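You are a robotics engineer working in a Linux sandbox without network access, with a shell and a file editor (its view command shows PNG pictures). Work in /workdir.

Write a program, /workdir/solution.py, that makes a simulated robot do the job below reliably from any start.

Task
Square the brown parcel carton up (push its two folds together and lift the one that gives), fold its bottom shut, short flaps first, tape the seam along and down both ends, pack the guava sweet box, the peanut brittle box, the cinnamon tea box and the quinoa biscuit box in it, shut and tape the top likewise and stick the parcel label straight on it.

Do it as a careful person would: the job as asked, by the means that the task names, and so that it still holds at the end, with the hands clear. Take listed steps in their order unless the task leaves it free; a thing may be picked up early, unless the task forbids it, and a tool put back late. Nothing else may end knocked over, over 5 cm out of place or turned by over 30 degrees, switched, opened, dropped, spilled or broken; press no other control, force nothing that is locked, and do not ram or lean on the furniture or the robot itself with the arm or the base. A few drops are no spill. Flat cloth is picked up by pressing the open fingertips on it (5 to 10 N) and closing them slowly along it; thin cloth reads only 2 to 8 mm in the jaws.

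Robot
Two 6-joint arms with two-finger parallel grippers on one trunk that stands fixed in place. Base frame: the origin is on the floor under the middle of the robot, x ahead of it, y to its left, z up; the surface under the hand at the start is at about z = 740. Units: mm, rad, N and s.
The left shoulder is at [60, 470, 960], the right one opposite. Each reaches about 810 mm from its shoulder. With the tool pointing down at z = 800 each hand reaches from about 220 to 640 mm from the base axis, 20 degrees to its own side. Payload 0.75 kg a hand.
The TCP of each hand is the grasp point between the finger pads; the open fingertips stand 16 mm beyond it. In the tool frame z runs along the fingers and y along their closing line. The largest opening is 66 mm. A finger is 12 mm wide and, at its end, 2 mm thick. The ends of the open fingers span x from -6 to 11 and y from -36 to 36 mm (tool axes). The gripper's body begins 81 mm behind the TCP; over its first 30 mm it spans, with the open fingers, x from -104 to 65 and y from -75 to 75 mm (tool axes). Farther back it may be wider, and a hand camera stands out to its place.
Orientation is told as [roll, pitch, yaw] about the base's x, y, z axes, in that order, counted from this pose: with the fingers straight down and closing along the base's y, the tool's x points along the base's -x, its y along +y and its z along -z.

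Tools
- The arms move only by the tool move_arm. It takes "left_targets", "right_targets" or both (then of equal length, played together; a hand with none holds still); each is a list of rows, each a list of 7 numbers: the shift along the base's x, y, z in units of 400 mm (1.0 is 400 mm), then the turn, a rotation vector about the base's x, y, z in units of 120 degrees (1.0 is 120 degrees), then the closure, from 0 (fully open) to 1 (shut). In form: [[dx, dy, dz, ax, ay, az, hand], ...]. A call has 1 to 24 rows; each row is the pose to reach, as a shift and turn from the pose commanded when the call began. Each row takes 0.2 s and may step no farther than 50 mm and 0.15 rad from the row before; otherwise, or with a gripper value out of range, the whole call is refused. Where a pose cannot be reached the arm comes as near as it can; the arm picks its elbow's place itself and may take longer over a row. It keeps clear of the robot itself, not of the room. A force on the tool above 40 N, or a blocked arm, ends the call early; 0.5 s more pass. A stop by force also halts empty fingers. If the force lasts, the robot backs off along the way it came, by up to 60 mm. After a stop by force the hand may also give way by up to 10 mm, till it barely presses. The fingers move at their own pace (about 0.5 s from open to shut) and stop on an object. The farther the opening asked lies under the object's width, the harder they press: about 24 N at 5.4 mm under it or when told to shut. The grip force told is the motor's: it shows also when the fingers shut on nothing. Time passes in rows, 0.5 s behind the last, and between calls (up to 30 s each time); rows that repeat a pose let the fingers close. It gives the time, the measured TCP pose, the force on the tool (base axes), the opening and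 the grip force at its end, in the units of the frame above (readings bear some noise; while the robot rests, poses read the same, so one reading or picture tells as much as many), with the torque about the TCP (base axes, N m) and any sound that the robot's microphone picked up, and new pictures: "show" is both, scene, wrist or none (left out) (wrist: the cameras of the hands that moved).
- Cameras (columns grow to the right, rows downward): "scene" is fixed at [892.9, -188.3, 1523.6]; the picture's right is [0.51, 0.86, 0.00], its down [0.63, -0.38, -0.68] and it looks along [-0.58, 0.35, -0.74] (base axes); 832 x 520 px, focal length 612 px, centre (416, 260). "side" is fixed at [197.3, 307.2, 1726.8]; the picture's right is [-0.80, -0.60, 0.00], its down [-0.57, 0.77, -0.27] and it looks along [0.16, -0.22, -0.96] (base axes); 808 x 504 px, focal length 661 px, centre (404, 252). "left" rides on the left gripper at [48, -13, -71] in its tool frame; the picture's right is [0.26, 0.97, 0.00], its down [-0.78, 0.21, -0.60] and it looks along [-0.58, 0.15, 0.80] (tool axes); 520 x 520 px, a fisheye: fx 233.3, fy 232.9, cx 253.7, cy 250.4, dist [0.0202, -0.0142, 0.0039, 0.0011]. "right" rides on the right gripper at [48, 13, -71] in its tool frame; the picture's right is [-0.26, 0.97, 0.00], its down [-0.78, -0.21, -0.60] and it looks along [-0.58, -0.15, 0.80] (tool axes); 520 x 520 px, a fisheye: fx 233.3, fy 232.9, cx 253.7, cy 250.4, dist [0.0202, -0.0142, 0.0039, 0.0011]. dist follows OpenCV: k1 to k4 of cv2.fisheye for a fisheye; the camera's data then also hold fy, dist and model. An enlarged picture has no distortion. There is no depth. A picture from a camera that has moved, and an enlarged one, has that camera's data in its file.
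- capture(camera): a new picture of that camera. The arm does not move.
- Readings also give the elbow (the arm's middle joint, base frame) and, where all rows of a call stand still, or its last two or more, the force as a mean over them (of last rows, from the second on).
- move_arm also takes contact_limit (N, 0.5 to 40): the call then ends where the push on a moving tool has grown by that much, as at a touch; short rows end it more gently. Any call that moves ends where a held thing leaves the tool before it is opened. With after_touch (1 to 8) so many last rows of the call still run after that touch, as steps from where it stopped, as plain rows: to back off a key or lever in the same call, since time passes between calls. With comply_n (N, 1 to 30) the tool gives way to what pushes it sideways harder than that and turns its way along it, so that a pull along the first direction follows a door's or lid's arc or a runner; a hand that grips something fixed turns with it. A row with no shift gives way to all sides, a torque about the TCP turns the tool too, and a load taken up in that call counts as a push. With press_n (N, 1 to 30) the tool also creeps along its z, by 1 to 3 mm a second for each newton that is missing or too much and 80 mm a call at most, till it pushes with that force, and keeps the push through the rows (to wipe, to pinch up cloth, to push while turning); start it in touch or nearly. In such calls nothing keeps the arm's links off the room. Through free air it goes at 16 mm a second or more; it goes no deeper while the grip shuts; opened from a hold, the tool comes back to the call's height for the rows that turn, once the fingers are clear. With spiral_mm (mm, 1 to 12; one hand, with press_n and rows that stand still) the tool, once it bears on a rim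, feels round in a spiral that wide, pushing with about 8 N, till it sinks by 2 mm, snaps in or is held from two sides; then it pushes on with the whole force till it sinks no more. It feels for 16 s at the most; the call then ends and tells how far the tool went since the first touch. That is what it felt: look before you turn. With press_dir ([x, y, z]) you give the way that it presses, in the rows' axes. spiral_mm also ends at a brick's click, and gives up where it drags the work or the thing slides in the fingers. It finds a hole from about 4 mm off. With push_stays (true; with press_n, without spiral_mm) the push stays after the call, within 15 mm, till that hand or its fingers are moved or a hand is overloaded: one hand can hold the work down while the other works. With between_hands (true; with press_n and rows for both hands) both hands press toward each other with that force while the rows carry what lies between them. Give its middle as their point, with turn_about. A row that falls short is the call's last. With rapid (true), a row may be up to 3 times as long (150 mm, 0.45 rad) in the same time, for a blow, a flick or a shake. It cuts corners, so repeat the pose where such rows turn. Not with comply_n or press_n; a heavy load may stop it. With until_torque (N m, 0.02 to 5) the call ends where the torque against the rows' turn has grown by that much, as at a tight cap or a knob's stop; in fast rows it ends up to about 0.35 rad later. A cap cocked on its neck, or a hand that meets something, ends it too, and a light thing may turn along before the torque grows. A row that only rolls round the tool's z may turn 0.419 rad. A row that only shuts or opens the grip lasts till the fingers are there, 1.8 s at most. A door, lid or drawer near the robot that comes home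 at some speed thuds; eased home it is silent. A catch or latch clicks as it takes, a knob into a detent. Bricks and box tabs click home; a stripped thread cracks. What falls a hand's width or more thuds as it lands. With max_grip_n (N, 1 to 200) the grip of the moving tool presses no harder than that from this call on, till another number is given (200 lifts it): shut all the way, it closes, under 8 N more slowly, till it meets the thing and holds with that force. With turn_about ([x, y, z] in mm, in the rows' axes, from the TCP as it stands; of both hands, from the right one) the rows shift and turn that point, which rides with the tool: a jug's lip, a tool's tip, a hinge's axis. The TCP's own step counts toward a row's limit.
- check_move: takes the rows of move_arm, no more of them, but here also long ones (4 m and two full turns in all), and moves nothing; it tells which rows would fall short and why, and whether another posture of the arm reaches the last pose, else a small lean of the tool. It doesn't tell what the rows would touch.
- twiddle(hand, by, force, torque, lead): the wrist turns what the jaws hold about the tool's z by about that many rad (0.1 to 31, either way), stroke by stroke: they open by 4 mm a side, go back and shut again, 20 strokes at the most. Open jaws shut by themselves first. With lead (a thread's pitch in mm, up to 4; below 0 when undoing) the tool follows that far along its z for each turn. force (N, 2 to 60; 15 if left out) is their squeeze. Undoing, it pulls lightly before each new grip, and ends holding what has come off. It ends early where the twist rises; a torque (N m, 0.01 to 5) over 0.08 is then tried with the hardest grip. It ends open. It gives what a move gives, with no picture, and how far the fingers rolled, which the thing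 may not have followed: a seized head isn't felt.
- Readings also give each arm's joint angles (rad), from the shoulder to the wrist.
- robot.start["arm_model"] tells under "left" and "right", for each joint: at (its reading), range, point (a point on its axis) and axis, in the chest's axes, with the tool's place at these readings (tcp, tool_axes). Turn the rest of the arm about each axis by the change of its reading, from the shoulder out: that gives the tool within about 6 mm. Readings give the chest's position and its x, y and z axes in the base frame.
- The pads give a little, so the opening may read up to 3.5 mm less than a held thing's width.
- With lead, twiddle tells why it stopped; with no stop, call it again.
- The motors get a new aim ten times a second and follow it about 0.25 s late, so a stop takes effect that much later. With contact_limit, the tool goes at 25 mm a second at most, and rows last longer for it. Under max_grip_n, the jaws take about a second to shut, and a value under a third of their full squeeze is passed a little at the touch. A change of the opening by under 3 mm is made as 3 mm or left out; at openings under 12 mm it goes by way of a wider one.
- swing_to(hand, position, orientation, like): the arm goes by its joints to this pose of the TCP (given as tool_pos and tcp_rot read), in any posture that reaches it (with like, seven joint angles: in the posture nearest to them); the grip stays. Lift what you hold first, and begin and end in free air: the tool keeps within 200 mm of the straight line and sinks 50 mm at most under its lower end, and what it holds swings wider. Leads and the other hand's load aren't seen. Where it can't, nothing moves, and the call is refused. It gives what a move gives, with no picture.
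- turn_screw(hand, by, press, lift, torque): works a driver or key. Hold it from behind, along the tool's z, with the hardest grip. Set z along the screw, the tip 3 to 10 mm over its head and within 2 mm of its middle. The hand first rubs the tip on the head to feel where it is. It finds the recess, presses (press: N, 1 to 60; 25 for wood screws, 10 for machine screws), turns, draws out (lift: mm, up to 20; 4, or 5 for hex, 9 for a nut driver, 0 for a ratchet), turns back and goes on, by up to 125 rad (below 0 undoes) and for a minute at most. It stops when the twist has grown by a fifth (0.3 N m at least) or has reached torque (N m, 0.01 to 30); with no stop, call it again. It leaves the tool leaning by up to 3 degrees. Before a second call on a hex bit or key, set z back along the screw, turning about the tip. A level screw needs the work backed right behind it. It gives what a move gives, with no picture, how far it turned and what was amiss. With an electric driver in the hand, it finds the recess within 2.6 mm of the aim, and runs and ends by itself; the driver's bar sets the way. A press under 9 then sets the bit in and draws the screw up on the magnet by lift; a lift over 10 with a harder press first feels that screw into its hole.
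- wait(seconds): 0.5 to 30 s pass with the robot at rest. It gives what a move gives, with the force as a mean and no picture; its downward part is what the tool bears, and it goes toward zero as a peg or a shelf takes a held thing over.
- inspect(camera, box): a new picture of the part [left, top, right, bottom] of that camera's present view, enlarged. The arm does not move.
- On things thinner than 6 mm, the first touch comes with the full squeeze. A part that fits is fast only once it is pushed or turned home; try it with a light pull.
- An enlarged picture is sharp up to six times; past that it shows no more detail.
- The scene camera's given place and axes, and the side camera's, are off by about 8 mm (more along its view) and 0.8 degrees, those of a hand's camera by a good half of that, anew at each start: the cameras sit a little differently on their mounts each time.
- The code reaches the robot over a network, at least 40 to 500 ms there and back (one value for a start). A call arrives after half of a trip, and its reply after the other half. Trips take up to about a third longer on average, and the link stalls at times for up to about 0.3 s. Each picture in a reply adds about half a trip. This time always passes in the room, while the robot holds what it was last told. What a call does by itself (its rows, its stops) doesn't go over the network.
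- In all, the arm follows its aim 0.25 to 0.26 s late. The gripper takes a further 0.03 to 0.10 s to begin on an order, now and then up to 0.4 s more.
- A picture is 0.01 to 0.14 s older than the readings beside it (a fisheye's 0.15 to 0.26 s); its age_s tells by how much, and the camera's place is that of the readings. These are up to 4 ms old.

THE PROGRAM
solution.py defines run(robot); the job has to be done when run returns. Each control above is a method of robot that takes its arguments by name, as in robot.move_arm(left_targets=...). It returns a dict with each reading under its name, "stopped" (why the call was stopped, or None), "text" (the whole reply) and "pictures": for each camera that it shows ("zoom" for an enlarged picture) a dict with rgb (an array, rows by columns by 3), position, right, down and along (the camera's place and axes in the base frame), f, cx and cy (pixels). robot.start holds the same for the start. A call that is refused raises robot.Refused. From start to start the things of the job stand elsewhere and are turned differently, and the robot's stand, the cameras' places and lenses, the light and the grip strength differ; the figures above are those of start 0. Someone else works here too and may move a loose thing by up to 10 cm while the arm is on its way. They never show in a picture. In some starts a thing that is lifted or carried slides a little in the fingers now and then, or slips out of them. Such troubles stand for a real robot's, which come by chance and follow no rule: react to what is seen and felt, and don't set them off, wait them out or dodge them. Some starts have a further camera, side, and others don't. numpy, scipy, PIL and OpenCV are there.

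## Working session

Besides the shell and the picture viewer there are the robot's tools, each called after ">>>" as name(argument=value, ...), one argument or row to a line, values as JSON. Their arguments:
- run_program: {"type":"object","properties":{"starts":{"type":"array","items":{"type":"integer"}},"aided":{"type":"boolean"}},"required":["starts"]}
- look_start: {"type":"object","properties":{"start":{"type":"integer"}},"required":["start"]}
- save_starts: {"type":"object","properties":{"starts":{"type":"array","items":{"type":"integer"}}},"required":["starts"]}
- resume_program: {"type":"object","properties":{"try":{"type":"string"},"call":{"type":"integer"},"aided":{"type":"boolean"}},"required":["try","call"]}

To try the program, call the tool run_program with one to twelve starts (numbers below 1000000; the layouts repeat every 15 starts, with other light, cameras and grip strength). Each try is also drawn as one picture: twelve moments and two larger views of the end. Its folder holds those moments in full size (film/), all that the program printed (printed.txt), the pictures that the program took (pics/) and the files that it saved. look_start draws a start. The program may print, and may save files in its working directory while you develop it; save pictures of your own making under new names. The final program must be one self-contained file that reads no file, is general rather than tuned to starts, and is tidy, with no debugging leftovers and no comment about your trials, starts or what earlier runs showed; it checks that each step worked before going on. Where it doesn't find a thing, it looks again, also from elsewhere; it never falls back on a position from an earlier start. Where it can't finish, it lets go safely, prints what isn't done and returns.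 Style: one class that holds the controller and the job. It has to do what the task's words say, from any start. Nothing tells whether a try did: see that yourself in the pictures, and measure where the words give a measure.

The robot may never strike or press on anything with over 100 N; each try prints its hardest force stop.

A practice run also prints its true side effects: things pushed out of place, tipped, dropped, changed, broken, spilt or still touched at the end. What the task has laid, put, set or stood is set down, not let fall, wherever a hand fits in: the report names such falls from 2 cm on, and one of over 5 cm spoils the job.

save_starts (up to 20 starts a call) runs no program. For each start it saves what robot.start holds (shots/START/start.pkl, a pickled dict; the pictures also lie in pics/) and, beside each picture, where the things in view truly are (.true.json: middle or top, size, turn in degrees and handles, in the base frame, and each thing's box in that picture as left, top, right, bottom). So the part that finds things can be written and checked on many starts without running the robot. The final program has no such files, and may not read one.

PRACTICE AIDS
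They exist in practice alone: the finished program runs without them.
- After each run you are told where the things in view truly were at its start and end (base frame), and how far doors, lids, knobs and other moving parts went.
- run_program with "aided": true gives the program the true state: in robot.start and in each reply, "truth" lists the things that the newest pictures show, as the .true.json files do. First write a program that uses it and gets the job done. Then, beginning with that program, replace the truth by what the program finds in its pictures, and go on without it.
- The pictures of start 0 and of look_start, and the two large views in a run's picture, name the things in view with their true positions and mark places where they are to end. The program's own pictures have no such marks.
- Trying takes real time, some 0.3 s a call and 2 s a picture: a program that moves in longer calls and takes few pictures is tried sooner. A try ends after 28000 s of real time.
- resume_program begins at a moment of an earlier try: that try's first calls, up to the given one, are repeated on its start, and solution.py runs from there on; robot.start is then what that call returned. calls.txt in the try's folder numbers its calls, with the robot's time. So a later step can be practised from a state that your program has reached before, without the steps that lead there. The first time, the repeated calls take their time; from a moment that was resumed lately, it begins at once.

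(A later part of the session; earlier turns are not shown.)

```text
truly, at the start (base frame, mm): brown parcel carton middle [528.0, 316.0, 742.0], turned -97.0 degrees; guava sweet box middle [505.0, -161.0, 768.0], turned 104.0 degrees; brown parcel carton inside top [484.0, 322.0, 818.0], turned -97.0 degrees; peanut brittle box middle [478.0, -52.0, 766.0], turned 104.0 degrees; cinnamon tea box middle [421.0, -181.0, 769.0], turned 104.0 degrees; quinoa biscuit box middle [395.0, -72.0, 767.0], turned 104.0 degrees; parcel label middle [650.0, -76.0, 815.0], turned -75.0 degrees; brown parcel carton left bottom flap middle [448.0, 362.0, 748.0], turned to 0.0 degrees (shut 90.0, open 0.0); brown parcel carton front bottom flap middle [440.0, 327.0, 742.0], turned to 0.0 degrees (shut 90.0, open 0.0); brown parcel carton left wall middle [533.0, 351.0, 748.0], turned to 2.0 degrees (shut 90.0, open 0.0); brown parcel carton back bottom flap middle [421.0, 179.0, 751.0], turned to 0.0 degrees (shut 90.0, open 0.0); brown parcel carton back wall middle [509.0, 168.0, 751.0], turned to 178.0 degrees (shut 90.0, open 0.0); brown parcel carton left top flap middle [617.0, 340.0, 748.0], turned to 0.0 degrees (shut 90.0, open 0.0); brown parcel carton front top flap middle [616.0, 305.0, 742.0], turned to 0.0 degrees (shut 90.0, open 0.0); red tape gun middle [520.0, 595.0, 769.0], turned 13.0 degrees; brown parcel carton back top flap middle [598.0, 156.0, 751.0], turned to 0.0 degrees (shut 90.0, open 0.0)
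truly, at the end (base frame, mm): brown parcel carton middle [484.0, 239.0, 792.0], turned -104.0 degrees; guava sweet box middle [466.0, 305.0, 766.0], turned -106.0 degrees; brown parcel carton inside top [410.0, 258.0, 748.0], turned -104.0 degrees; peanut brittle box middle [436.0, 194.0, 765.0], turned -99.0 degrees; cinnamon tea box middle [386.0, 326.0, 767.0], turned -101.0 degrees; quinoa biscuit box middle [355.0, 209.0, 765.0], turned 76.0 degrees; parcel label middle [379.0, 265.0, 845.0], turned -15.0 degrees; brown parcel carton back top flap middle [371.0, 264.0, 843.0], turned to 90.3 degrees (shut 90.0, open 0.0); brown parcel carton left top flap middle [428.0, 327.0, 839.0], turned to 90.0 degrees (shut 90.0, open 0.0); brown parcel carton front top flap middle [447.0, 248.0, 843.0], turned to 90.2 degrees (shut 90.0, open 0.0); brown parcel carton back wall middle [334.0, 273.0, 792.0], turned to 91.3 degrees (shut 90.0, open 0.0); brown parcel carton left wall middle [437.0, 364.0, 792.0], turned to 88.7 degrees (shut 90.0, open 0.0); brown parcel carton right top flap middle [390.0, 185.0, 839.0], turned to 90.0 degrees (shut 90.0, open 0.0); brown parcel carton left bottom flap middle [428.0, 327.0, 745.0], turned to 89.7 degrees (shut 90.0, open 0.0); brown parcel carton back bottom flap middle [371.0, 264.0, 742.0], turned to 90.0 degrees (shut 90.0, open 0.0); brown parcel carton right wall middle [382.0, 148.0, 792.0], turned to 88.7 degrees (shut 90.0, open 0.0)
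truly, parts that move: brown parcel carton left bottom flap turns from 90 (shut) to 0 (open) degrees: 0 at the start, 0 to 141.4 on the way, 89.7 at the end; brown parcel carton front bottom flap turns from 90 (shut) to 0 (open) degrees: 0 at the start, 0 to 90.3 on the way, 90 at the end; brown parcel carton left wall turns from 90 (shut) to 0 (open) degrees: 2 at the start, 2 to 135 on the way, 88.7 at the end; brown parcel carton back bottom flap turns from 90 (shut) to 0 (open) degrees: 0 at the start, -3.1 to 90.3 on the way, 90 at the end; brown parcel carton back wall turns from 90 (shut) to 0 (open) degrees: 178 at the start, 45 to 178 on the way, 91.3 at the end; brown parcel carton left top flap turns from 90 (shut) to 0 (open) degrees: 0 at the start, -0.4 to 132.4 on the way, 90 at the end; brown parcel carton front top flap turns from 90 (shut) to 0 (open) degrees: 0 at the start, -2.3 to 90.3 on the way, 90.2 at the end; brown parcel carton back top flap turns from 90 (shut) to 0 (open) degrees: 0 at the start, -1.5 to 90.3 on the way, 90.3 at the end

start 88: the program ran to its end; ended at 1829 s after 709 calls; force stops 0; side effects: none; picture: runs/096_start88/film.png
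truly, at the start (base frame, mm): guava sweet box middle [447.0, -311.0, 768.0], turned 88.0 degrees; brown parcel carton inside top [443.0, 248.0, 818.0], turned -115.0 degrees; peanut brittle box middle [451.0, -199.0, 766.0], turned 88.0 degrees; cinnamon tea box middle [361.0, -308.0, 769.0], turned 88.0 degrees; quinoa biscuit box middle [365.0, -196.0, 767.0], turned 88.0 degrees; parcel label middle [593.0, -101.0, 815.0], turned -84.0 degrees; brown parcel carton right wall middle [405.0, 61.0, 744.0], turned to 2.0 degrees (shut 90.0, open 0.0); brown parcel carton right bottom flap middle [328.0, 97.0, 744.0], turned to -0.0 degrees (shut 90.0, open 0.0); brown parcel carton right top flap middle [482.0, 25.0, 744.0], turned to -0.0 degrees (shut 90.0, open 0.0); brown parcel carton back wall middle [420.0, 93.0, 751.0], turned to 178.0 degrees (shut 90.0, open 0.0); brown parcel carton back bottom flap middle [339.0, 131.0, 751.0], turned to 0.0 degrees (shut 90.0, open 0.0); goods board middle [406.0, -253.0, 744.0], turned 88.0 degrees; brown parcel carton back top flap middle [500.0, 55.0, 751.0], turned to 0.0 degrees (shut 90.0, open 0.0); brown parcel carton front bottom flap middle [403.0, 266.0, 742.0], turned to 0.0 degrees (shut 90.0, open 0.0); brown parcel carton left bottom flap middle [421.0, 297.0, 748.0], turned to 0.0 degrees (shut 90.0, open 0.0); label feeder middle [619.0, -99.0, 777.0], turned -84.0 degrees
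truly, at the end (base frame, mm): brown parcel carton middle [488.0, 242.0, 792.0], turned -101.0 degrees; guava sweet box middle [465.0, 307.0, 766.0], turned -103.0 degrees; peanut brittle box middle [442.0, 190.0, 765.0], turned 82.0 degrees; cinnamon tea box middle [386.0, 325.0, 767.0], turned 80.0 degrees; quinoa biscuit box middle [359.0, 212.0, 765.0], turned -105.0 degrees; parcel label middle [380.0, 264.0, 845.0], turned -12.0 degrees; brown parcel carton left top flap middle [427.0, 329.0, 839.0], turned to 90.0 degrees (shut 90.0, open 0.0); brown parcel carton back top flap middle [374.0, 263.0, 843.0], turned to 90.3 degrees (shut 90.0, open 0.0); brown parcel carton front top flap middle [450.0, 249.0, 843.0], turned to 90.2 degrees (shut 90.0, open 0.0); brown parcel carton back wall middle [337.0, 271.0, 792.0], turned to 90.4 degrees (shut 90.0, open 0.0); brown parcel carton left wall middle [434.0, 366.0, 792.0], turned to 89.6 degrees (shut 90.0, open 0.0); brown parcel carton right top flap middle [398.0, 184.0, 839.0], turned to 90.0 degrees (shut 90.0, open 0.0); brown parcel carton left bottom flap middle [427.0, 329.0, 745.0], turned to 89.7 degrees (shut 90.0, open 0.0); brown parcel carton back bottom flap middle [374.0, 263.0, 742.0], turned to 90.0 degrees (shut 90.0, open 0.0); goods board middle [406.0, -253.0, 744.0], turned 88.0 degrees; brown parcel carton right wall middle [390.0, 147.0, 792.0], turned to 89.6 degrees (shut 90.0, open 0.0)
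truly, parts that move: brown parcel carton right wall turns from 90 (shut) to 0 (open) degrees: 2 at the start, 2 to 135 on the way, 89.6 at the end; brown parcel carton right bottom flap turns from 90 (shut) to 0 (open) degrees: -0 at the start, -0 to 141.2 on the way, 89.7 at the end; brown parcel carton right top flap turns from 90 (shut) to 0 (open) degrees: -0 at the start, -0 to 137 on the way, 90 at the end; brown parcel carton back wall turns from 90 (shut) to 0 (open) degrees: 178 at the start, 45 to 178 on the way, 90.4 at the end; brown parcel carton back bottom flap turns from 90 (shut) to 0 (open) degrees: 0 at the start, -4.2 to 90.3 on the way, 90 at the end; brown parcel carton back top flap turns from 90 (shut) to 0 (open) degrees: 0 at the start, -1 to 90.3 on the way, 90.3 at the end; brown parcel carton front bottom flap turns from 90 (shut) to 0 (open) degrees: 0 at the start, -0.2 to 90.3 on the way, 90 at the end; brown parcel carton left bottom flap turns from 90 (shut) to 0 (open) degrees: 0 at the start, 0 to 140.4 on the way, 89.7 at the end

start 89: the program ran to its end; ended at 1665 s after 704 calls; force stops 0; side effects: none; picture: runs/096_start89/film.png
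truly, at the start (base frame, mm): guava sweet box middle [429.0, -196.0, 768.0], turned 95.0 degrees; brown parcel carton inside top [383.0, 262.0, 818.0], turned -88.0 degrees; peanut brittle box middle [419.0, -84.0, 766.0], turned 95.0 degrees; cinnamon tea box middle [343.0, -204.0, 769.0], turned 95.0 degrees; quinoa biscuit box middle [333.0, -92.0, 767.0], turned 95.0 degrees; parcel label middle [597.0, -66.0, 815.0], turned -67.0 degrees; goods board middle [381.0, -144.0, 744.0], turned 95.0 degrees; brown parcel carton right bottom flap middle [350.0, 75.0, 744.0], turned to -0.0 degrees (shut 90.0, open 0.0); brown parcel carton back bottom flap middle [345.0, 110.0, 751.0], turned to 0.0 degrees (shut 90.0, open 0.0); brown parcel carton left bottom flap middle [341.0, 295.0, 748.0], turned to 0.0 degrees (shut 90.0, open 0.0); brown parcel carton front bottom flap middle [339.0, 260.0, 742.0], turned to 0.0 degrees (shut 90.0, open 0.0); brown parcel carton right wall middle [435.0, 78.0, 744.0], turned to 2.0 degrees (shut 90.0, open 0.0); brown parcel carton left wall middle [426.0, 299.0, 748.0], turned to 2.0 degrees (shut 90.0, open 0.0); brown parcel carton back wall middle [433.0, 114.0, 751.0], turned to 178.0 degrees (shut 90.0, open 0.0); brown parcel carton right top flap middle [520.0, 82.0, 744.0], turned to -0.0 degrees (shut 90.0, open 0.0); brown parcel carton left top flap middle [511.0, 302.0, 748.0], turned to 0.0 degrees (shut 90.0, open 0.0)
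truly, at the end (base frame, mm): brown parcel carton middle [488.0, 240.0, 792.0], turned -102.0 degrees; guava sweet box middle [466.0, 307.0, 766.0], turned -105.0 degrees; brown parcel carton inside top [413.0, 257.0, 748.0], turned -102.0 degrees; peanut brittle box middle [441.0, 192.0, 765.0], turned 82.0 degrees; cinnamon tea box middle [388.0, 326.0, 767.0], turned 80.0 degrees; quinoa biscuit box middle [358.0, 208.0, 765.0], turned 75.0 degrees; parcel label middle [384.0, 263.0, 845.0], turned -13.0 degrees; brown parcel carton left top flap middle [429.0, 327.0, 839.0], turned to 90.0 degrees (shut 90.0, open 0.0); brown parcel carton back top flap middle [375.0, 262.0, 843.0], turned to 90.3 degrees (shut 90.0, open 0.0); brown parcel carton front top flap middle [451.0, 249.0, 843.0], turned to 90.2 degrees (shut 90.0, open 0.0); brown parcel carton back wall middle [337.0, 271.0, 792.0], turned to 91.2 degrees (shut 90.0, open 0.0); brown parcel carton left wall middle [437.0, 365.0, 792.0], turned to 88.8 degrees (shut 90.0, open 0.0); brown parcel carton right top flap middle [396.0, 184.0, 839.0], turned to 90.0 degrees (shut 90.0, open 0.0); brown parcel carton left bottom flap middle [429.0, 327.0, 745.0], turned to 89.7 degrees (shut 90.0, open 0.0); brown parcel carton back bottom flap middle [375.0, 262.0, 742.0], turned to 90.0 degrees (shut 90.0, open 0.0); brown parcel carton right wall middle [388.0, 146.0, 792.0], turned to 88.8 degrees (shut 90.0, open 0.0)
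truly, parts that move: brown parcel carton right bottom flap turns from 90 (shut) to 0 (open) degrees: -0 at the start, -0 to 142.4 on the way, 89.7 at the end; brown parcel carton back bottom flap turns from 90 (shut) to 0 (open) degrees: 0 at the start, -3.6 to 90.3 on the way, 90 at the end; brown parcel carton left bottom flap turns from 90 (shut) to 0 (open) degrees: 0 at the start, 0 to 141.2 on the way, 89.7 at the end; brown parcel carton front bottom flap turns from 90 (shut) to 0 (open) degrees: 0 at the start, -0.4 to 90.3 on the way, 90 at the end; brown parcel carton right wall turns from 90 (shut) to 0 (open) degrees: 2 at the start, 2 to 135 on the way, 88.8 at the end; brown parcel carton left wall turns from 90 (shut) to 0 (open) degrees: 2 at the start, 2 to 135 on the way, 88.8 at the end; brown parcel carton back wall turns from 90 (shut) to 0 (open) degrees: 178 at the start, 45 to 178 on the way, 91.2 at the end; brown parcel carton right top flap turns from 90 (shut) to 0 (open) degrees: -0 at the start, -0 to 136.9 on the way, 90 at the end

start 90: the program ran to its end; ended at 1783 s after 713 calls; force stops 0; side effects: none; picture: runs/096_start90/film.png
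truly, at the start (base frame, mm): brown parcel carton middle [411.0, 283.0, 742.0], turned -56.0 degrees; guava sweet box middle [348.0, -59.0, 768.0], turned -92.0 degrees; brown parcel carton inside top [374.0, 258.0, 818.0], turned -56.0 degrees; peanut brittle box middle [344.0, -171.0, 766.0], turned -92.0 degrees; cinnamon tea box middle [434.0, -62.0, 769.0], turned -92.0 degrees; quinoa biscuit box middle [430.0, -174.0, 767.0], turned -92.0 degrees; parcel label middle [548.0, -21.0, 815.0], turned -96.0 degrees; brown parcel carton left wall middle [391.0, 312.0, 748.0], turned to 2.0 degrees (shut 90.0, open 0.0); brown parcel carton left bottom flap middle [321.0, 265.0, 748.0], turned to 0.0 degrees (shut 90.0, open 0.0); brown parcel carton front bottom flap middle [337.0, 233.0, 742.0], turned to 0.0 degrees (shut 90.0, open 0.0); brown parcel carton left top flap middle [462.0, 359.0, 748.0], turned to 0.0 degrees (shut 90.0, open 0.0); brown parcel carton front top flap middle [485.0, 332.0, 742.0], turned to 0.0 degrees (shut 90.0, open 0.0); brown parcel carton back wall middle [494.0, 158.0, 751.0], turned to 178.0 degrees (shut 90.0, open 0.0); brown parcel carton back bottom flap middle [420.0, 109.0, 751.0], turned to 0.0 degrees (shut 90.0, open 0.0); goods board middle [389.0, -116.0, 744.0], turned -92.0 degrees; brown parcel carton back top flap middle [568.0, 207.0, 751.0], turned to 0.0 degrees (shut 90.0, open 0.0)
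truly, at the end (base frame, mm): brown parcel carton middle [487.0, 241.0, 792.0], turned -102.0 degrees; guava sweet box middle [465.0, 307.0, 766.0], turned 76.0 degrees; brown parcel carton inside top [412.0, 257.0, 748.0], turned -102.0 degrees; peanut brittle box middle [440.0, 191.0, 765.0], turned 82.0 degrees; cinnamon tea box middle [387.0, 328.0, 767.0], turned 78.0 degrees; parcel label middle [385.0, 265.0, 845.0], turned -13.0 degrees; brown parcel carton left top flap middle [427.0, 328.0, 839.0], turned to 90.0 degrees (shut 90.0, open 0.0); brown parcel carton back top flap middle [373.0, 263.0, 843.0], turned to 90.3 degrees (shut 90.0, open 0.0); brown parcel carton front top flap middle [450.0, 249.0, 843.0], turned to 90.2 degrees (shut 90.0, open 0.0); brown parcel carton back wall middle [336.0, 271.0, 792.0], turned to 90.8 degrees (shut 90.0, open 0.0); brown parcel carton left wall middle [434.0, 365.0, 792.0], turned to 89.2 degrees (shut 90.0, open 0.0); brown parcel carton right top flap middle [396.0, 184.0, 839.0], turned to 90.0 degrees (shut 90.0, open 0.0); brown parcel carton left bottom flap middle [427.0, 328.0, 745.0], turned to 89.7 degrees (shut 90.0, open 0.0); brown parcel carton back bottom flap middle [373.0, 263.0, 742.0], turned to 90.0 degrees (shut 90.0, open 0.0); brown parcel carton right wall middle [388.0, 146.0, 792.0], turned to 89.2 degrees (shut 90.0, open 0.0); brown parcel carton front bottom flap middle [450.0, 249.0, 742.0], turned to 90.0 degrees (shut 90.0, open 0.0)
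truly, parts that move: brown parcel carton left wall turns from 90 (shut) to 0 (open) degrees: 2 at the start, 2 to 135 on the way, 89.2 at the end; brown parcel carton left bottom flap turns from 90 (shut) to 0 (open) degrees: 0 at the start, 0 to 142.7 on the way, 89.7 at the end; brown parcel carton front bottom flap turns from 90 (shut) to 0 (open) degrees: 0 at the start, -0.5 to 90.3 on the way, 90 at the end; brown parcel carton left top flap turns from 90 (shut) to 0 (open) degrees: 0 at the start, -0.8 to 132.5 on the way, 90 at the end; brown parcel carton front top flap turns from 90 (shut) to 0 (open) degrees: 0 at the start, -3.6 to 90.3 on the way, 90.2 at the end; brown parcel carton back wall turns from 90 (shut) to 0 (open) degrees: 178 at the start, 45 to 178 on the way, 90.8 at the end; brown parcel carton back bottom flap turns from 90 (shut) to 0 (open) degrees: 0 at the start, -4.6 to 90.3 on the way, 90 at the end; brown parcel carton back top flap turns from 90 (shut) to 0 (open) degrees: 0 at the start, -1.4 to 90.3 on the way, 90.3 at the end
```

```bash
cd /workdir; ls runs/096_start81 | head; ls runs/096_start81/pics | wc -l; cat src/50_pack.py
```

```text
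calls.txt
film
film.png
pics
printed.txt
solution.py
308

    # ------------------------------------------------------------------ packing

    @staticmethod
    def by_box(box, form, up=0.0, aside=0 * Z, grip=None):
        """The waypoint at which a hand holds a box: form is its lean, the end it faces and its shift from the middle."""
        lean, end, shift = form
        along, top = end * box.axes[:, 0], box.axes[:, 2]
        R = tool_axes(along * np.tan(np.radians(lean)) - top, x=along)
        return reaching(box.centre - shift * along + (box.half[2] - 20) * top + up * Z + aside, R, FINGERTIP * Z, grip=grip)

    def ground(self, place):
        return BOARD * (distance_to(self.things["board"], placed(place, Z)) < 0)

    def box_at(self, name, spot=None):
        """A box as it has been seen, or lying flat at a spot."""
        place, (raised, on_end) = (self.places[name], self.lies[name]) if spot is None else (spot, LIES[0])
        half = vec(*GOODS[name]) / 2
        return Box(placed(place, (self.ground(place) + raised + half[0 if on_end else 2]) * Z),
                   turn(Z, place[2]) @ turn(Y, 90 * on_end), half)

    def taking(self, name, form, spot=None):
        """The waypoints that come down on a box."""
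        box = self.box_at(name, spot)
        return [self.by_box(box, form, 60, grip=OPEN), self.by_box(box, form)]

    def box_room(self, hand, name, form, spot=None):
        return self.room(hand, self.taking(name, form, spot), (name, *HANDS), OPEN, True, -4)

    def see_box(self, name):
        """Finds a box. If it has moved, a look from another side tells how it lies."""
        def shape(lie):
            return goods_shape(name, self.ground(self.places[name]) + lie[0], lie[1])

        before, hand = self.places[name], "left" if self.places[name][1] > 20 else "right"
        self.make_way(HANDS[hand == "left"])
        self.locate(name, hands=[hand])
        place, target = self.places[name], self.things[name][0].centre
        if np.abs(place - before).max() > 8:
            view = self.look(hand)
            self.watch(hand, target, 230, bearing(target - self.shoulder(hand)) + 45 * side_of(hand))
            views = [view, self.look(hand)]
            found = [(*self.seek(name, views, [shape(lie)], 70, shape(lie)), lie) for lie in LIES]
            place, _, _, self.lies[name] = max(found, key=lambda one: one[2] - 0.06 * any(one[3]))
        self.note(name, place, shape(self.lies[name]))

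    def slot(self, name, form):
        """A box's place in its quarter of the carton, and the waypoints that lower it there, tilted clear of the flaps."""
        far, left = list(product((1, -1), (1, -1)))[list(GOODS).index(name)]
        place, half = self.places["carton"], vec(*GOODS[name]) / 2
        M = turn(Z, place[2]) @ turn(Y, -24 * far)
        foot = placed(place, vec(22 * far, 60 * left, CARTON_FLOOR))
        box = Box(foot + M @ vec(far * half[1], 0, half[2]), M @ turn(Z, 90 * left), half)
        return vec(*(foot + far * half[1] * heading(place[2]))[:2], place[2] + 90), [
            self.by_box(box, (form[0], 1, form[2]), up, turn(Z, place[2]) @ vec(x * far, y * left, 0))
            for up, x, y in ((205, -13, -12), (140, -13, -12), (110, 3, -12), (75, 3, -12), (45, 0, 0), (10, 0, 0), (-1, 0, 0))]

    def carry(self, hand, name, form, goal, steps):
        """Takes a box and sets it down at a place, along some waypoints."""
        self.travel(hand, self.taking(name, form))
        self.note(name, self.confirm(name, [hand]), self.shapes[name])
        box, grasp = self.box_at(name), self.taking(name, form)
        self.move(**{hand: grasp}, pace=12, dwell=2, contact_limit=20)
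        self.grasp(hand, name, GOODS[name][2] - 5, GOODS[name][1] + 5, grasp, max_grip_n=8 + abs(form[2]) / 6)
        width = self.width(hand)
        del self.things[name]
        ends = [box.centre + end * (box.half[0] - 20) * box.axes[:, 0] for end in (1, -1)]
        self.load[hand] = np.c_[(ends - grasp[1].p) @ grasp[1].R, (32, 32)]
        self.move(**{hand: self.by_box(box, form, 60)}, pace=15)
        self.travel(hand, steps)
        self.move(**{hand: steps[1:-1]}, pace=12, dwell=1)
        inside = distance_to(self.things["carton"], placed(goal, 50 * Z)) < 0
        if inside and self.lag(hand)[2] > 9:
            raise Trouble(f"the {name} has come down on something")
        self.move(**{hand: steps[-1]}, pace=4, dwell=2)
        self.release(hand, 1 - (width + 8) / 66)
        self.note(name, goal, goods_shape(name, CARTON_FLOOR * inside))
        self.lies[name] = LIES[0]
        self.move(**{hand: [Step(steps[-1].p + 30 * Z), Step(grip=max(OPEN, 1 - (width + 16) / 66)), steps[0]]}, pace=15)

    def over_carton(self, name):
        return distance_to(self.things["carton"], placed(self.places[name], 50 * Z)) < 20

    def shows_inside(self, name):
        """Tells whether a box lies in the carton. If its colour doesn't show at its place there, it is looked for."""
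        view = self.look("left")

        def tone(faces):
            rgb = view["rgb"][(self.silhouette(view, faces) > 0) & self.unhidden(view)[1]] + 5.0
            return np.median(rgb / rgb.sum(1, keepdims=True), 0) if len(rgb) else np.full(3, np.nan)

        top, card = placed(self.places[name], self.shapes[name][-1:]), placed(self.places["carton"], self.shapes["carton"][:6])
        self.contrast = np.linalg.norm(tone(top) - tone(card))
        if not self.contrast > 0.04:
            with suppress(Trouble):
                self.locate(name, hands=["left"])
        return self.over_carton(name)

    def pack(self, name):
        """Brings a box a step nearer to its place in the carton. Tells whether it is there."""
        if self.over_carton(name) and self.shows_inside(name):
            self.packed.append(self.things.pop(name))
            return True
        self.locate("carton")
        if not self.centred(PACKING, "left"):
            return False
        self.see_box(name)
        room, form = max((self.box_room("left", name, form), form) for form in PACKING_FORMS)
        if room < 5 or self.lies[name][1]:
            self.hand_over(name)
            return False
        self.make_way("right")
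        self.carry("left", name, form, *self.slot(name, form))
        return False

    def hand_over(self, name):
        """Either hand lays a box flat where the left one can take it to the carton."""
        spots = [vec(*spot) for spot in product((385, 410), (90, 70, 110, 50), (100, 70, 130))]
        spots = [(max(self.box_room("left", name, form, spot) for form in PACKING_FORMS), spot)
                 for spot in spots if self.free_space(name, spot, goods_shape(name, 0.0)) > 8]
        best, leans = (-4.0, None), (45, -45, 35, -35) if self.lies[name][1] else (0, 15, -15, 28, -28)
        for hand, shift, lean, end in product(HANDS[::-1], (0, 14, -14, 22, -22), leans, (1, -1)):
            here = min(self.box_room(hand, name, (lean, end, shift)), 8 - abs(shift) / 4)
            for (fits, spot), other in product(spots, (1, -1)):
                if min(here, fits) > best[0]:
                    score = min(here, fits, self.box_room(hand, name, (lean, other, shift), spot))
                    best = max(best, (score, (hand, (lean, end, shift), spot, (lean, other, shift))), key=first)
        if best[1] is None:
            self.note(name, self.places[name] + 180 * Z, self.shapes[name])
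            raise Trouble(f"neither hand can take the {name}")
        hand, form, spot, last = best[1]
        self.make_way(HANDS[hand == "left"])
        self.carry(hand, name, form, spot, [self.by_box(self.box_at(name, spot), last, up) for up in (60, 12, -1)])

    # ------------------------------------------------------------------ label

    @staticmethod
    def label_pinch(form, pitch):
        """The tool's orientation in the label's frame: form is the hand, its skew (degrees) and its upper finger."""
        return turn(Y, pitch) @ tool_axes(heading(form[1]), y=form[2] * Z)

    def label_taking(self, form):
        place = self.places["label"]
        R, spot = turn(Z, place[2]) @ self.label_pinch(form, 15), placed(place, vec(-43, 0, LABEL_HEIGHT))
        return ([reaching(spot - back * R[:, 2] + up * Z, R, grip=0.55) for back, up in ((50, 10), (25, 0), (0, 0))]
                + [reaching(spot - back * heading(place[2]) + up * Z, R) for back, up in ((10, 3), (40, 15), (45, 110))])

    def label_laying(self, form):
        way = side_of(form[0])
        return [self.touch(vec(LABEL_SPOT, way * y, z), turn(Z, 90 * way) @ self.label_pinch(form, pitch))
                for y, z, pitch in ((-27, 90, 15), (-27, 50, 15), (-35, 32, 20), (-40, 17, 26), (-43, 11, 28),
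                                    (-85, 10, 28), (-130, 60, 28))]

    def take_label(self):
        """Draws the label off its feeder; with the right hand if it has room, since the left one pins better."""
        def room(form):
            ease = self.ease(form[0], self.label_taking(form) + self.label_laying(form))[0]
            space = self.room(form[0], self.label_taking(form), ("label", *HANDS), 0.55)
            return min(20, ease, space) - 0.3 * abs(form[1]) + 7 * side_of(form[0])

        if self.holding:
            return True
        self.locate("carton")
        self.make_way("left")
        self.locate("label", hands=["right"])
        self.label_form = form = max(product(HANDS, range(-30, 31, 5), (1, -1)), key=room)
        hand, steps = form[0], self.label_taking(form)
        self.make_way(HANDS[hand == "left"])
        self.travel(hand, steps + self.label_laying(form))
        self.confirm("label", [hand])
        self.move(**{hand: steps[1:3]}, pace=8, dwell=2)
        self.grasp(hand, "label", -1.0, 4.0)
        self.load[hand] = np.array([[*(self.label_pinch(form, 15).T @ vec(x, y, -0.5 * x)), 25]
                                    for x, y in product((35, 80), (-20, 20))])
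        for step, pace in zip(steps[3:], (2, 5, 15)):
            self.move(**{hand: step}, pace=pace)
        self.forget(hand)
        view, edges = self.look(hand), np.array([sheet(vec(-50, y, LABEL_HEIGHT), 50 * X, 8 * Y) for y in (-35, 27)])
        white = self.evidence(view, COLOURS["label"])[self.silhouette(view, placed(self.places["label"], edges)) > 0]
        self.contrast = np.sum(white > 0) / (len(white) + 1)
        if self.contrast > 0.7:
            self.release(hand, 0.55)
        return bool(self.holding)

    def lay_label(self):
        """One hand lays the label on the top, and lets go while the other pins it there."""
        hand, steps = self.label_form[0], self.label_laying(self.label_form)
        other = HANDS[hand == "left"]
        self.travel(hand, steps)
        self.move(**{hand: steps[1]}, pace=12)
        self.holding.pop(hand, None)
        self.move(**{hand: steps[2:5]}, pace=3, dwell=2)
        self.load[hand] = np.zeros((0, 4))
        pin = self.pressing(other, vec(LABEL_SPOT, 35 * side_of(hand), 0))
        self.travel(other, pin)
        self.move(**{other: pin[1:]}, pace=6, dwell=2)
        self.release(hand, 0.8)
        self.move(**{hand: steps[5]}, pace=3)
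        self.move(**{hand: steps[6]}, pace=15)
        self.move(**{other: [pin[1], pin[0]]}, pace=15)
        return True

    def press_label(self):
        """Presses the label down all over. Tells whether it lies straight on the top."""
        self.locate("carton")
        self.make_way("right")
        for x, y in product((23, -23), (45, 0, -45)):
            press = self.pressing("left", vec(LABEL_SPOT + x, y * np.sign(x), 0), 30)
            self.travel("left", press)
            self.move(press[1:], pace=6, dwell=2)
            self.move([press[1], press[0]], pace=15)
        self.locate("carton")
        spot = vec(*placed(self.places["carton"], LABEL_SPOT * X)[:2], self.places["carton"][2] + 90)
        self.watch("left", placed(spot, self.rim * Z), 230, leans=(10, 25))
        view = self.look("left")
        place, _, sharpness = self.refine([view], [self.evidence(view, COLOURS["label"])], [label_shape(self.rim + 1)], spot)
        self.contrast = sharpness, place - spot
        return sharpness > 0.45 and abs(place[2] - spot[2]) < 10

    def pressing(self, hand, spot, above=50.0):
        """The waypoints with which the shut fingertips press on a spot of the top."""
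        def path(form):
            return [self.touch(spot + up * Z, slanted(*form), -force * Z, SHUT) for up, force in ((above, 0), (12, 0), (2, 7))]

        forms = product((15, 35, 52, 56, 60, 64), [side_of(hand) * way for way in (90, 75, 60)], (180, 0, 90, 270))
        return self.choose(hand, path, forms, 8.0, grip=SHUT)
```

View /workdir/runs/096_start81/film.png

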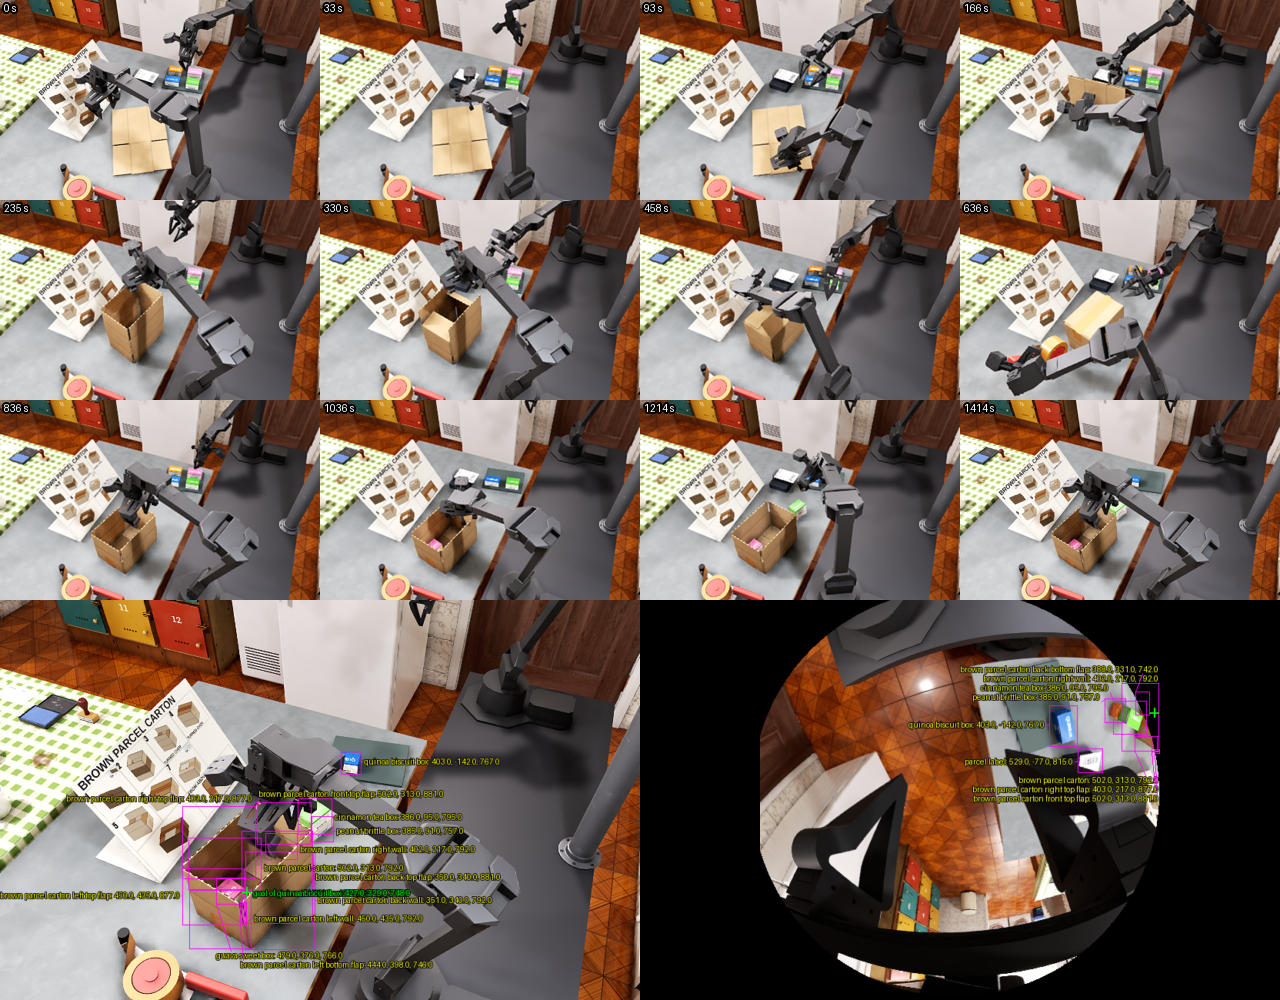

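```bash
cd /workdir && grep -n "" runs/096_start81/calls.txt | awk -F'[: ]+' '{print}' | sed -n '400,480p' | cut -c1-170; cat src/15_sight.py
```

```text
400:400 1059.2 s move_arm
401:401 1059.6 s capture
402:402 1061.1 s capture
403:403 1064.9 s move_arm
404:404 1065.3 s capture
405:405 1068.9 s move_arm
406:406 1069.3 s capture
407:407 1073.0 s move_arm
408:408 1073.4 s capture
409:409 1077.0 s move_arm
410:410 1077.5 s capture
411:411 1081.5 s move_arm
412:412 1082.0 s capture
413:413 1085.6 s move_arm
414:414 1086.0 s capture
415:415 1089.6 s move_arm
416:416 1093.2 s move_arm
417:417 1096.7 s move_arm
418:418 1097.2 s capture
419:419 1097.8 s capture
420:420 1101.3 s move_arm
421:421 1105.8 s move_arm
422:422 1106.3 s capture
423:423 1108.4 s move_arm
424:424 1112.2 s move_arm
425:425 1115.7 s move_arm
426:426 1116.2 s capture
427:427 1120.8 s move_arm
428:428 1124.3 s move_arm
429:429 1126.1 s move_arm
430:430 1131.1 s move_arm
431:431 1135.9 s move_arm
432:432 1140.7 s move_arm
433:433 1142.6 s move_arm
434:434 1144.8 s move_arm
435:435 1146.5 s move_arm
436:436 1148.8 s move_arm
437:437 1151.8 s move_arm
438:438 1156.2 s move_arm
439:439 1160.4 s move_arm
440:440 1160.8 s capture
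441:441 1161.5 s capture
442:442 1165.6 s move_arm
443:443 1169.1 s move_arm
444:444 1172.9 s move_arm
445:445 1173.3 s capture
446:446 1176.9 s move_arm
447:447 1177.3 s capture
448:448 1182.1 s move_arm
449:449 1182.5 s capture
450:450 1186.2 s move_arm
451:451 1186.6 s capture
452:452 1190.1 s move_arm
453:453 1193.8 s move_arm
454:454 1197.4 s move_arm
455:455 1197.8 s capture
456:456 1198.5 s capture
457:457 1202.5 s move_arm
458:458 1206.1 s move_arm
459:459 1209.9 s move_arm
460:460 1210.3 s capture
461:461 1213.9 s move_arm
462:462 1214.3 s capture
463:463 1219.1 s move_arm
464:464 1219.6 s capture
465:465 1223.2 s move_arm
466:466 1223.6 s capture
467:467 1227.2 s move_arm
468:468 1230.8 s move_arm
469:469 1234.3 s move_arm
470:470 1234.7 s capture
471:471 1235.4 s capture
472:472 1239.6 s move_arm
473:473 1243.2 s move_arm
474:474 1247.0 s move_arm
475:475 1247.4 s capture
476:476 1251.0 s move_arm
477:477 1251.4 s capture
478:478 1256.2 s move_arm
479:479 1256.6 s capture
480:480 1260.2 s move_arm

    # ------------------------------------------------------------------ finding things

    def unhidden(self, view):
        """The rays of a view's pixels in the base frame, and which pixels the arms leave free."""
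        if "free" not in view:
            rows, columns = view["rgb"].shape[:2]
            pixels = np.stack(np.meshgrid(np.arange(columns), np.arange(rows)), -1)
            rays = (camera_rays(view, pixels) @ view["R"].T).astype(np.float32)
            free = (np.linalg.norm(pixels - view["centre"], axis=-1) < 1.1 * view["focal"][0])
            for hand, q, grip in view["arms"]:
                for *centre, radius in self.balls(hand, q + self.zero[hand], grip, loaded=hand != view["hand"]):
                    way = centre - view["p"]
                    distance = np.linalg.norm(way)
                    if distance > radius + 22:
                        free &= rays @ way.astype(np.float32) < np.sqrt(distance ** 2 - (radius + 2) ** 2)
            view["rays"], view["free"] = rays, free
        return view["rays"], view["free"]

    def balance(self, hand, views):
        """Takes a camera's colour cast from the grey table, the coolest of the common colours on it."""
        spots = np.stack(np.meshgrid(np.arange(350, 600, 10.0), np.arange(-500, 800, 10.0), TABLE), -1).reshape(-1, 3)
        colours = []
        for view in views:
            columns, rows = np.clip(project(view, spots), 0, len(view["rgb"]) - 1).astype(int).T
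            colours += [c / c.mean() for c in view["rgb"][rows, columns][self.unhidden(view)[1][rows, columns]]
                        if 60 < c.min() and c.max() < 235]
        colours.sort(key=lambda c: c[0] / c[2])
        self.tint[hand] = np.median(colours[len(colours) // 10:len(colours) * 4 // 10], 0)

    def evidence(self, view, colour):
        """For each pixel, how far it speaks for (up to 1) or against (down to -1) a colour; glare says nothing."""
        rgb, free = cv2.GaussianBlur(view["rgb"].astype(np.float32), (0, 0), 0.7), self.unhidden(view)[1]
        if colour is None:
            white = max(215.0, np.percentile(rgb.min(2)[free], 99.7))
            return np.clip((rgb.min(2) - white + 30) / 10, -1, 1) * free
        cast = 1 + (self.tint[view["hand"]] - 1) * np.clip((255 - rgb) / 90, 0, 1)
        hue, saturation, value = cv2.split(cv2.cvtColor((rgb / cast).astype(np.float32), cv2.COLOR_RGB2HSV))
        match = np.minimum((colour[1] - np.abs(wrap(hue - colour[0]))) / 4, (saturation - colour[2]) / 0.1)
        return np.clip(match, np.clip((rgb.min(2) - 220) / 20, -1, 0), 1) * np.clip((value - 20) / 25, 0, 1) * free

    def learn(self, view, faces):
        """The same, from the colours that a view has just inside and just outside the outline of some faces."""
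        mask, free = self.silhouette(view, faces), self.unhidden(view)[1]
        depth = cv2.distanceTransform(mask, cv2.DIST_L2, 3) - cv2.distanceTransform(1 - mask, cv2.DIST_L2, 3)
        bins = (np.sqrt(view["rgb"] / 256) * 32).astype(int) @ (1024, 32, 1)
        inside, outside = (ndimage.gaussian_filter(np.bincount(bins[zone & free], minlength=32 ** 3)
                                                   .reshape(32, 32, 32) / (np.sum(zone & free) + 50), 0.7).ravel()
                           for zone in ((depth > 2) & (depth < 40), (depth < -2) & (depth > -18)))
        return ((inside - outside) / (inside + outside + 1e-4))[bins].astype(np.float32) * free

    @staticmethod
    def silhouette(view, faces):
        mask = np.zeros(view["rgb"].shape[:2], np.uint8)
        for face in np.round(16 * np.clip(project(view, faces), -500, 1000)).astype(np.int32):
            cv2.fillPoly(mask, [face], 1, shift=4)
        return mask

    def agreement(self, views, maps, faces):
        """The evidence inside the silhouettes of some faces."""
        masks = (self.silhouette(view, faces) for view in views)
        return sum(cv2.mean(evidence, mask)[0] * cv2.countNonZero(mask) for evidence, mask in zip(maps, masks))

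    def share(self, views, maps, faces):
        """The mean evidence inside the silhouettes of some faces; a little counts against them anyway."""
        return (self.agreement(views, maps, faces) - 100) / (self.agreement(views, map(np.abs, maps), faces) + 100)

    def sharpness(self, views, maps, faces):
        """How clearly the outline of some faces shows: 1 at best, 0 or less where it doesn't."""
        contrast, length = 0.0, 150.0
        for view, evidence in zip(views, maps):
            mask, brush = self.silhouette(view, faces), np.ones((9, 9), np.uint8)
            band = 2.0 * mask - cv2.erode(mask, brush) - cv2.dilate(mask, brush)
            contrast, length = contrast + (band * evidence).sum(), length + np.abs(band * evidence).sum()
        return contrast / length

    @staticmethod
    def climb(merit, start, steps, finest):
        """The nearest maximum of a function, by trying steps that are halved in turn."""
        best, steps = (merit(start), start), np.diag(steps)
        while steps[0, 0] >= finest:
            before = best[0]
            for step in steps:
                best = max([best] + [(merit(x), x) for x in (best[1] + step, best[1] - step)], key=first)
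            if best[0] <= before:
                steps = steps / 2
        return best

    def search(self, views, maps, shape, near, radius):
        """The place in a circle at which a shape fits best, as seen from above."""
        cell, reach = 5.0, np.linalg.norm(shape[..., :2], axis=-1).max() + 20
        half, count = int(reach / cell), int((radius + reach) / cell)
        x, y = np.meshgrid(*(c + cell * np.arange(-count, count + 1) for c in near[:2]))
        plane = np.stack([x, y, np.full_like(x, TABLE + shape[..., 2].max())], -1)
        seen = [cv2.remap(evidence, project(view, plane).astype(np.float32), None, cv2.INTER_LINEAR)
                for view, evidence in zip(views, maps)]
        above = sum(seen) / (sum(map(np.abs, seen)) + 0.5)
        allowed, found = (np.hypot(x - near[0], y - near[1]) <= radius) & (x > 200) & (x < 760), []
        for yaw in range(-90, 90, 9):
            template = np.zeros((2 * half + 1,) * 2, np.uint8)
            for face in np.round(placed((0, 0, yaw), shape)[..., :2] / cell + half).astype(np.int32):
                cv2.fillPoly(template, [face], 1)
            ring = cv2.dilate(template, np.ones((7, 7), np.uint8)) - template
            score = cv2.filter2D(above, -1, template / template.sum() - 0.6 * ring / ring.sum()) - 9 * ~allowed
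            found.append((score.max(), x.flat[score.argmax()], y.flat[score.argmax()], yaw))
        return vec(*max(found)[1:])

    def fit(self, views, maps, shapes, start):
        """Where one of some shapes agrees best with the evidence, and which.
        A plain block's top counts threefold, since its sides may be shaded or printed otherwise."""
        def merit(faces):
            return self.agreement(views, maps, faces) + (2 * self.agreement(views, maps, faces[-1:]) if len(faces) == 6 else 0)

        return max(((*self.climb(lambda place: merit(placed(place, shape)), start, vec(4, 4, 2), 0.25), index)
                    for index, shape in enumerate(shapes)), key=first)[1:]

    def refine(self, views, maps, shapes, place, index=0):
        """Fits anew, also with the colours that a shape has at a place, and tells how clearly its outline shows."""
        learnt = [self.learn(view, placed(place, shapes[index])) for view in views]
        place, index = self.fit(views, [a + b for a, b in zip(learnt, maps)], shapes, place)
        return place, index, self.sharpness(views, learnt, placed(place, shapes[index]))

    def seek(self, name, views, shapes, radius, usual):
        """A thing's place around the noted one, which of some shapes it has (None if it doesn't show) and how clearly."""
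        maps, near = [self.evidence(view, COLOURS[name]) for view in views], self.places[name]
        found = [(near, None, 0.45)]
        for start in (near, self.search(views, maps, usual, near, radius)):
            place, index = self.fit(views, maps, shapes, start)
            if self.share(views, maps, placed(place, shapes[index])) > -0.6:
                found.append(self.refine(views, maps, shapes, place, index))
        place, index, sharpness = max(found, key=itemgetter(2))
        return vec(*place[:2], near[2] + wrap(place[2] - near[2], 180)), index, sharpness

    def find(self, name, views, shapes, radius=130.0):
        """Notes where some views show a thing, and tells which of some shapes it has; None if it doesn't show."""
        place, index, _ = self.seek(name, views, shapes, radius, self.shapes[name])
        if index is not None:
            self.note(name, place, shapes[index])
        return index

    def note(self, name, place, shape):
        self.places[name], self.shapes[name] = vec(*place), shape
        self.things[name] = [bounds(place, part) for part in BULK.get(name, [shape])]

    def watch(self, hand, target, distance=330.0, way=None, leans=(25, 40, 55, 10)):
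        """Takes a hand to where its camera sees a point well."""
        way = bearing(target - self.shoulder(hand)) if way is None else way

        def path(form):
            R = slanted(form[1], way + form[0], 180)
            return [reaching(target - form[2] * R[:, 2], R, CAMERA, grip=OPEN)]

        forms = product((0, 20, -20, 45, -45), leans, (distance, distance + 60))
        self.travel(hand, self.choose(hand, path, forms, 25.0, grip=OPEN, fingers=True))

    def locate(self, name, shapes=None, hands=HANDS, again=2):
        """Looks for a thing, from other sides and farther off if need be, and tells which shape it has.
        If it shows far from where it was looked for, it is looked at again."""
        target, near = self.things[name][0].centre, 180 + 0.9 * np.linalg.norm(self.things[name][0].half)
        noted = self.places[name], self.shapes[name]
        for swing, farther in ((0, 0), (35, 70), (-35, 70), (0, 170)):
            for h in hands:
                self.watch(h, target, near + farther, bearing(target - self.shoulder(h)) + swing)
            index = self.find(name, [self.look(h) for h in hands], shapes or [self.shapes[name]], 130 + 2 * farther)
            if index is not None:
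                if not again or np.linalg.norm(self.things[name][0].centre - target) <= 60:
                    return index
                with suppress(Trouble):
                    return self.locate(name, shapes, hands, again - 1)
                self.note(name, *noted)
        raise Trouble(f"the {name} cannot be found")

    def confirm(self, name, hands):
        """A last look from close by, which tells a thing's place. Raises Trouble if it seems to have moved,
        unless it seemed just so before and has been found in the old place since."""
        place, shape, views = self.places[name], self.shapes[name], [self.look(h) for h in hands]
        lost, seen = self.find(name, views, [shape]) is None, self.places[name]
        before, now = placed(place, shape), placed(seen, shape)
        if not lost and np.abs(now - before).max() <= 4 + 0.07 * np.abs(shape).max():
            self.note(name, place, shape)
            return seen
        maps = [self.evidence(view, COLOURS[name]) for view in views]
        if lost or self.agreement(views, maps, before) < 0.93 * self.agreement(views, maps, now):
            last, self.doubt = self.doubt, np.r_[place[:2], seen[:2]]
            if np.any(np.abs(self.doubt - last) > vec(6, 6, 20, 20)):
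                raise Trouble(f"the {name} seems to have moved")
        self.note(name, place, shape)
        return place
```

```bash
cd /workdir && ls runs/096_start81/pics | grep png | sed -n '85,125p' | tr '\n' ' '; echo; sed -n '340,400p' runs/096_start81/calls.txt | tr '\n' ';'; echo; cat mont.py; cat runs/096_start81/pics/$(ls runs/096_start81/pics | grep json | sed -n 100p) | head -c 600
```

```text
406_left.png 407_right.png 410_right.png 414_right.png 429_left.png 430_right.png 434_left.png 436_left.png 438_left.png 440_left.png 443_left.png 445_left.png 447_left.png 449_left.png 451_left.png 452_left.png 454_left.png 455_left.png 457_left.png 459_left.png 461_left.png 463_left.png 465_left.png 467_left.png 472_left.png 473_right.png 476_right.png 480_right.png 495_left.png 496_right.png 500_left.png 502_left.png 504_left.png 506_left.png 510_left.png 511_right.png 515_left.png 518_left.png 520_left.png 522_left.png 526_left.png 
340 895.0 s move_arm;341 899.1 s move_arm;342 899.6 s capture;343 904.1 s move_arm;344 907.8 s move_arm;345 909.5 s move_arm;346 914.7 s move_arm;347 919.5 s move_arm;348 921.4 s move_arm;349 923.3 s move_arm;350 927.5 s move_arm;351 927.9 s capture;352 932.7 s move_arm;353 936.3 s move_arm;354 939.9 s move_arm;355 940.3 s capture;356 940.9 s capture;357 944.4 s move_arm;358 949.1 s move_arm;359 949.5 s capture;360 951.6 s move_arm;361 955.9 s move_arm;362 959.8 s move_arm;363 960.2 s capture;364 964.7 s move_arm;365 968.5 s move_arm;366 970.2 s move_arm;367 975.9 s move_arm;368 981.1 s move_arm;369 986.1 s move_arm;370 988.0 s move_arm;371 990.1 s move_arm;372 992.1 s move_arm;373 994.4 s move_arm;374 997.4 s move_arm;375 1001.8 s move_arm;376 1005.9 s move_arm;377 1006.4 s capture;378 1007.0 s capture;379 1011.0 s move_arm;380 1014.6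 s move_arm;381 1018.4 s move_arm;382 1018.8 s capture;383 1022.3 s move_arm;384 1022.7 s capture;385 1026.3 s move_arm;386 1026.7 s capture;387 1030.3 s move_arm;388 1030.7 s capture;389 1035.9 s move_arm;390 1036.3 s capture;391 1039.9 s move_arm;392 1040.3 s capture;393 1045.7 s move_arm;394 1046.1 s capture;395 1049.7 s move_arm;396 1050.1 s capture;397 1054.7 s move_arm;398 1055.1 s capture;399 1056.0 s capture;400 1059.2 s move_arm;
import sys
from PIL import Image, ImageDraw
def mont(out, files, cols=2, w=None):
    ims=[Image.open(f).convert('RGB') for f in files]
    if w: ims=[i.resize((w,int(i.height*w/i.width)),Image.LANCZOS) for i in ims]
    cw=max(i.width for i in ims); ch=max(i.height for i in ims)
    rows=(len(ims)+cols-1)//cols
    W=Image.new('RGB',(cw*cols,ch*rows))
    d=ImageDraw.Draw(W)
    for j,im in enumerate(ims):
        W.paste(im,((j%cols)*cw,(j//cols)*ch))
        d.text(((j%cols)*cw+3,(j//cols)*ch+3),files[j].split('/')[-1],fill=(255,255,0))
    W.save(out)
if __name__=='__main__':
    mont(sys.argv[1], sys.argv[4:], int(sys.argv[2]), int(sys.argv[3]) or None)
{"position": [472.7, 602.6, 1028.1], "right": [0.0669, 0.9739, -0.2165], "down": [0.4887, 0.1573, 0.8582], "along": [0.8699, -0.1632, -0.4654], "f": 233.3, "cx": 253.7, "cy": 250.4, "fy": 232.9, "dist": [0.0202, -0.0142, 0.0039, 0.0011], "model": "fisheye", "age_s": 0.226}
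```

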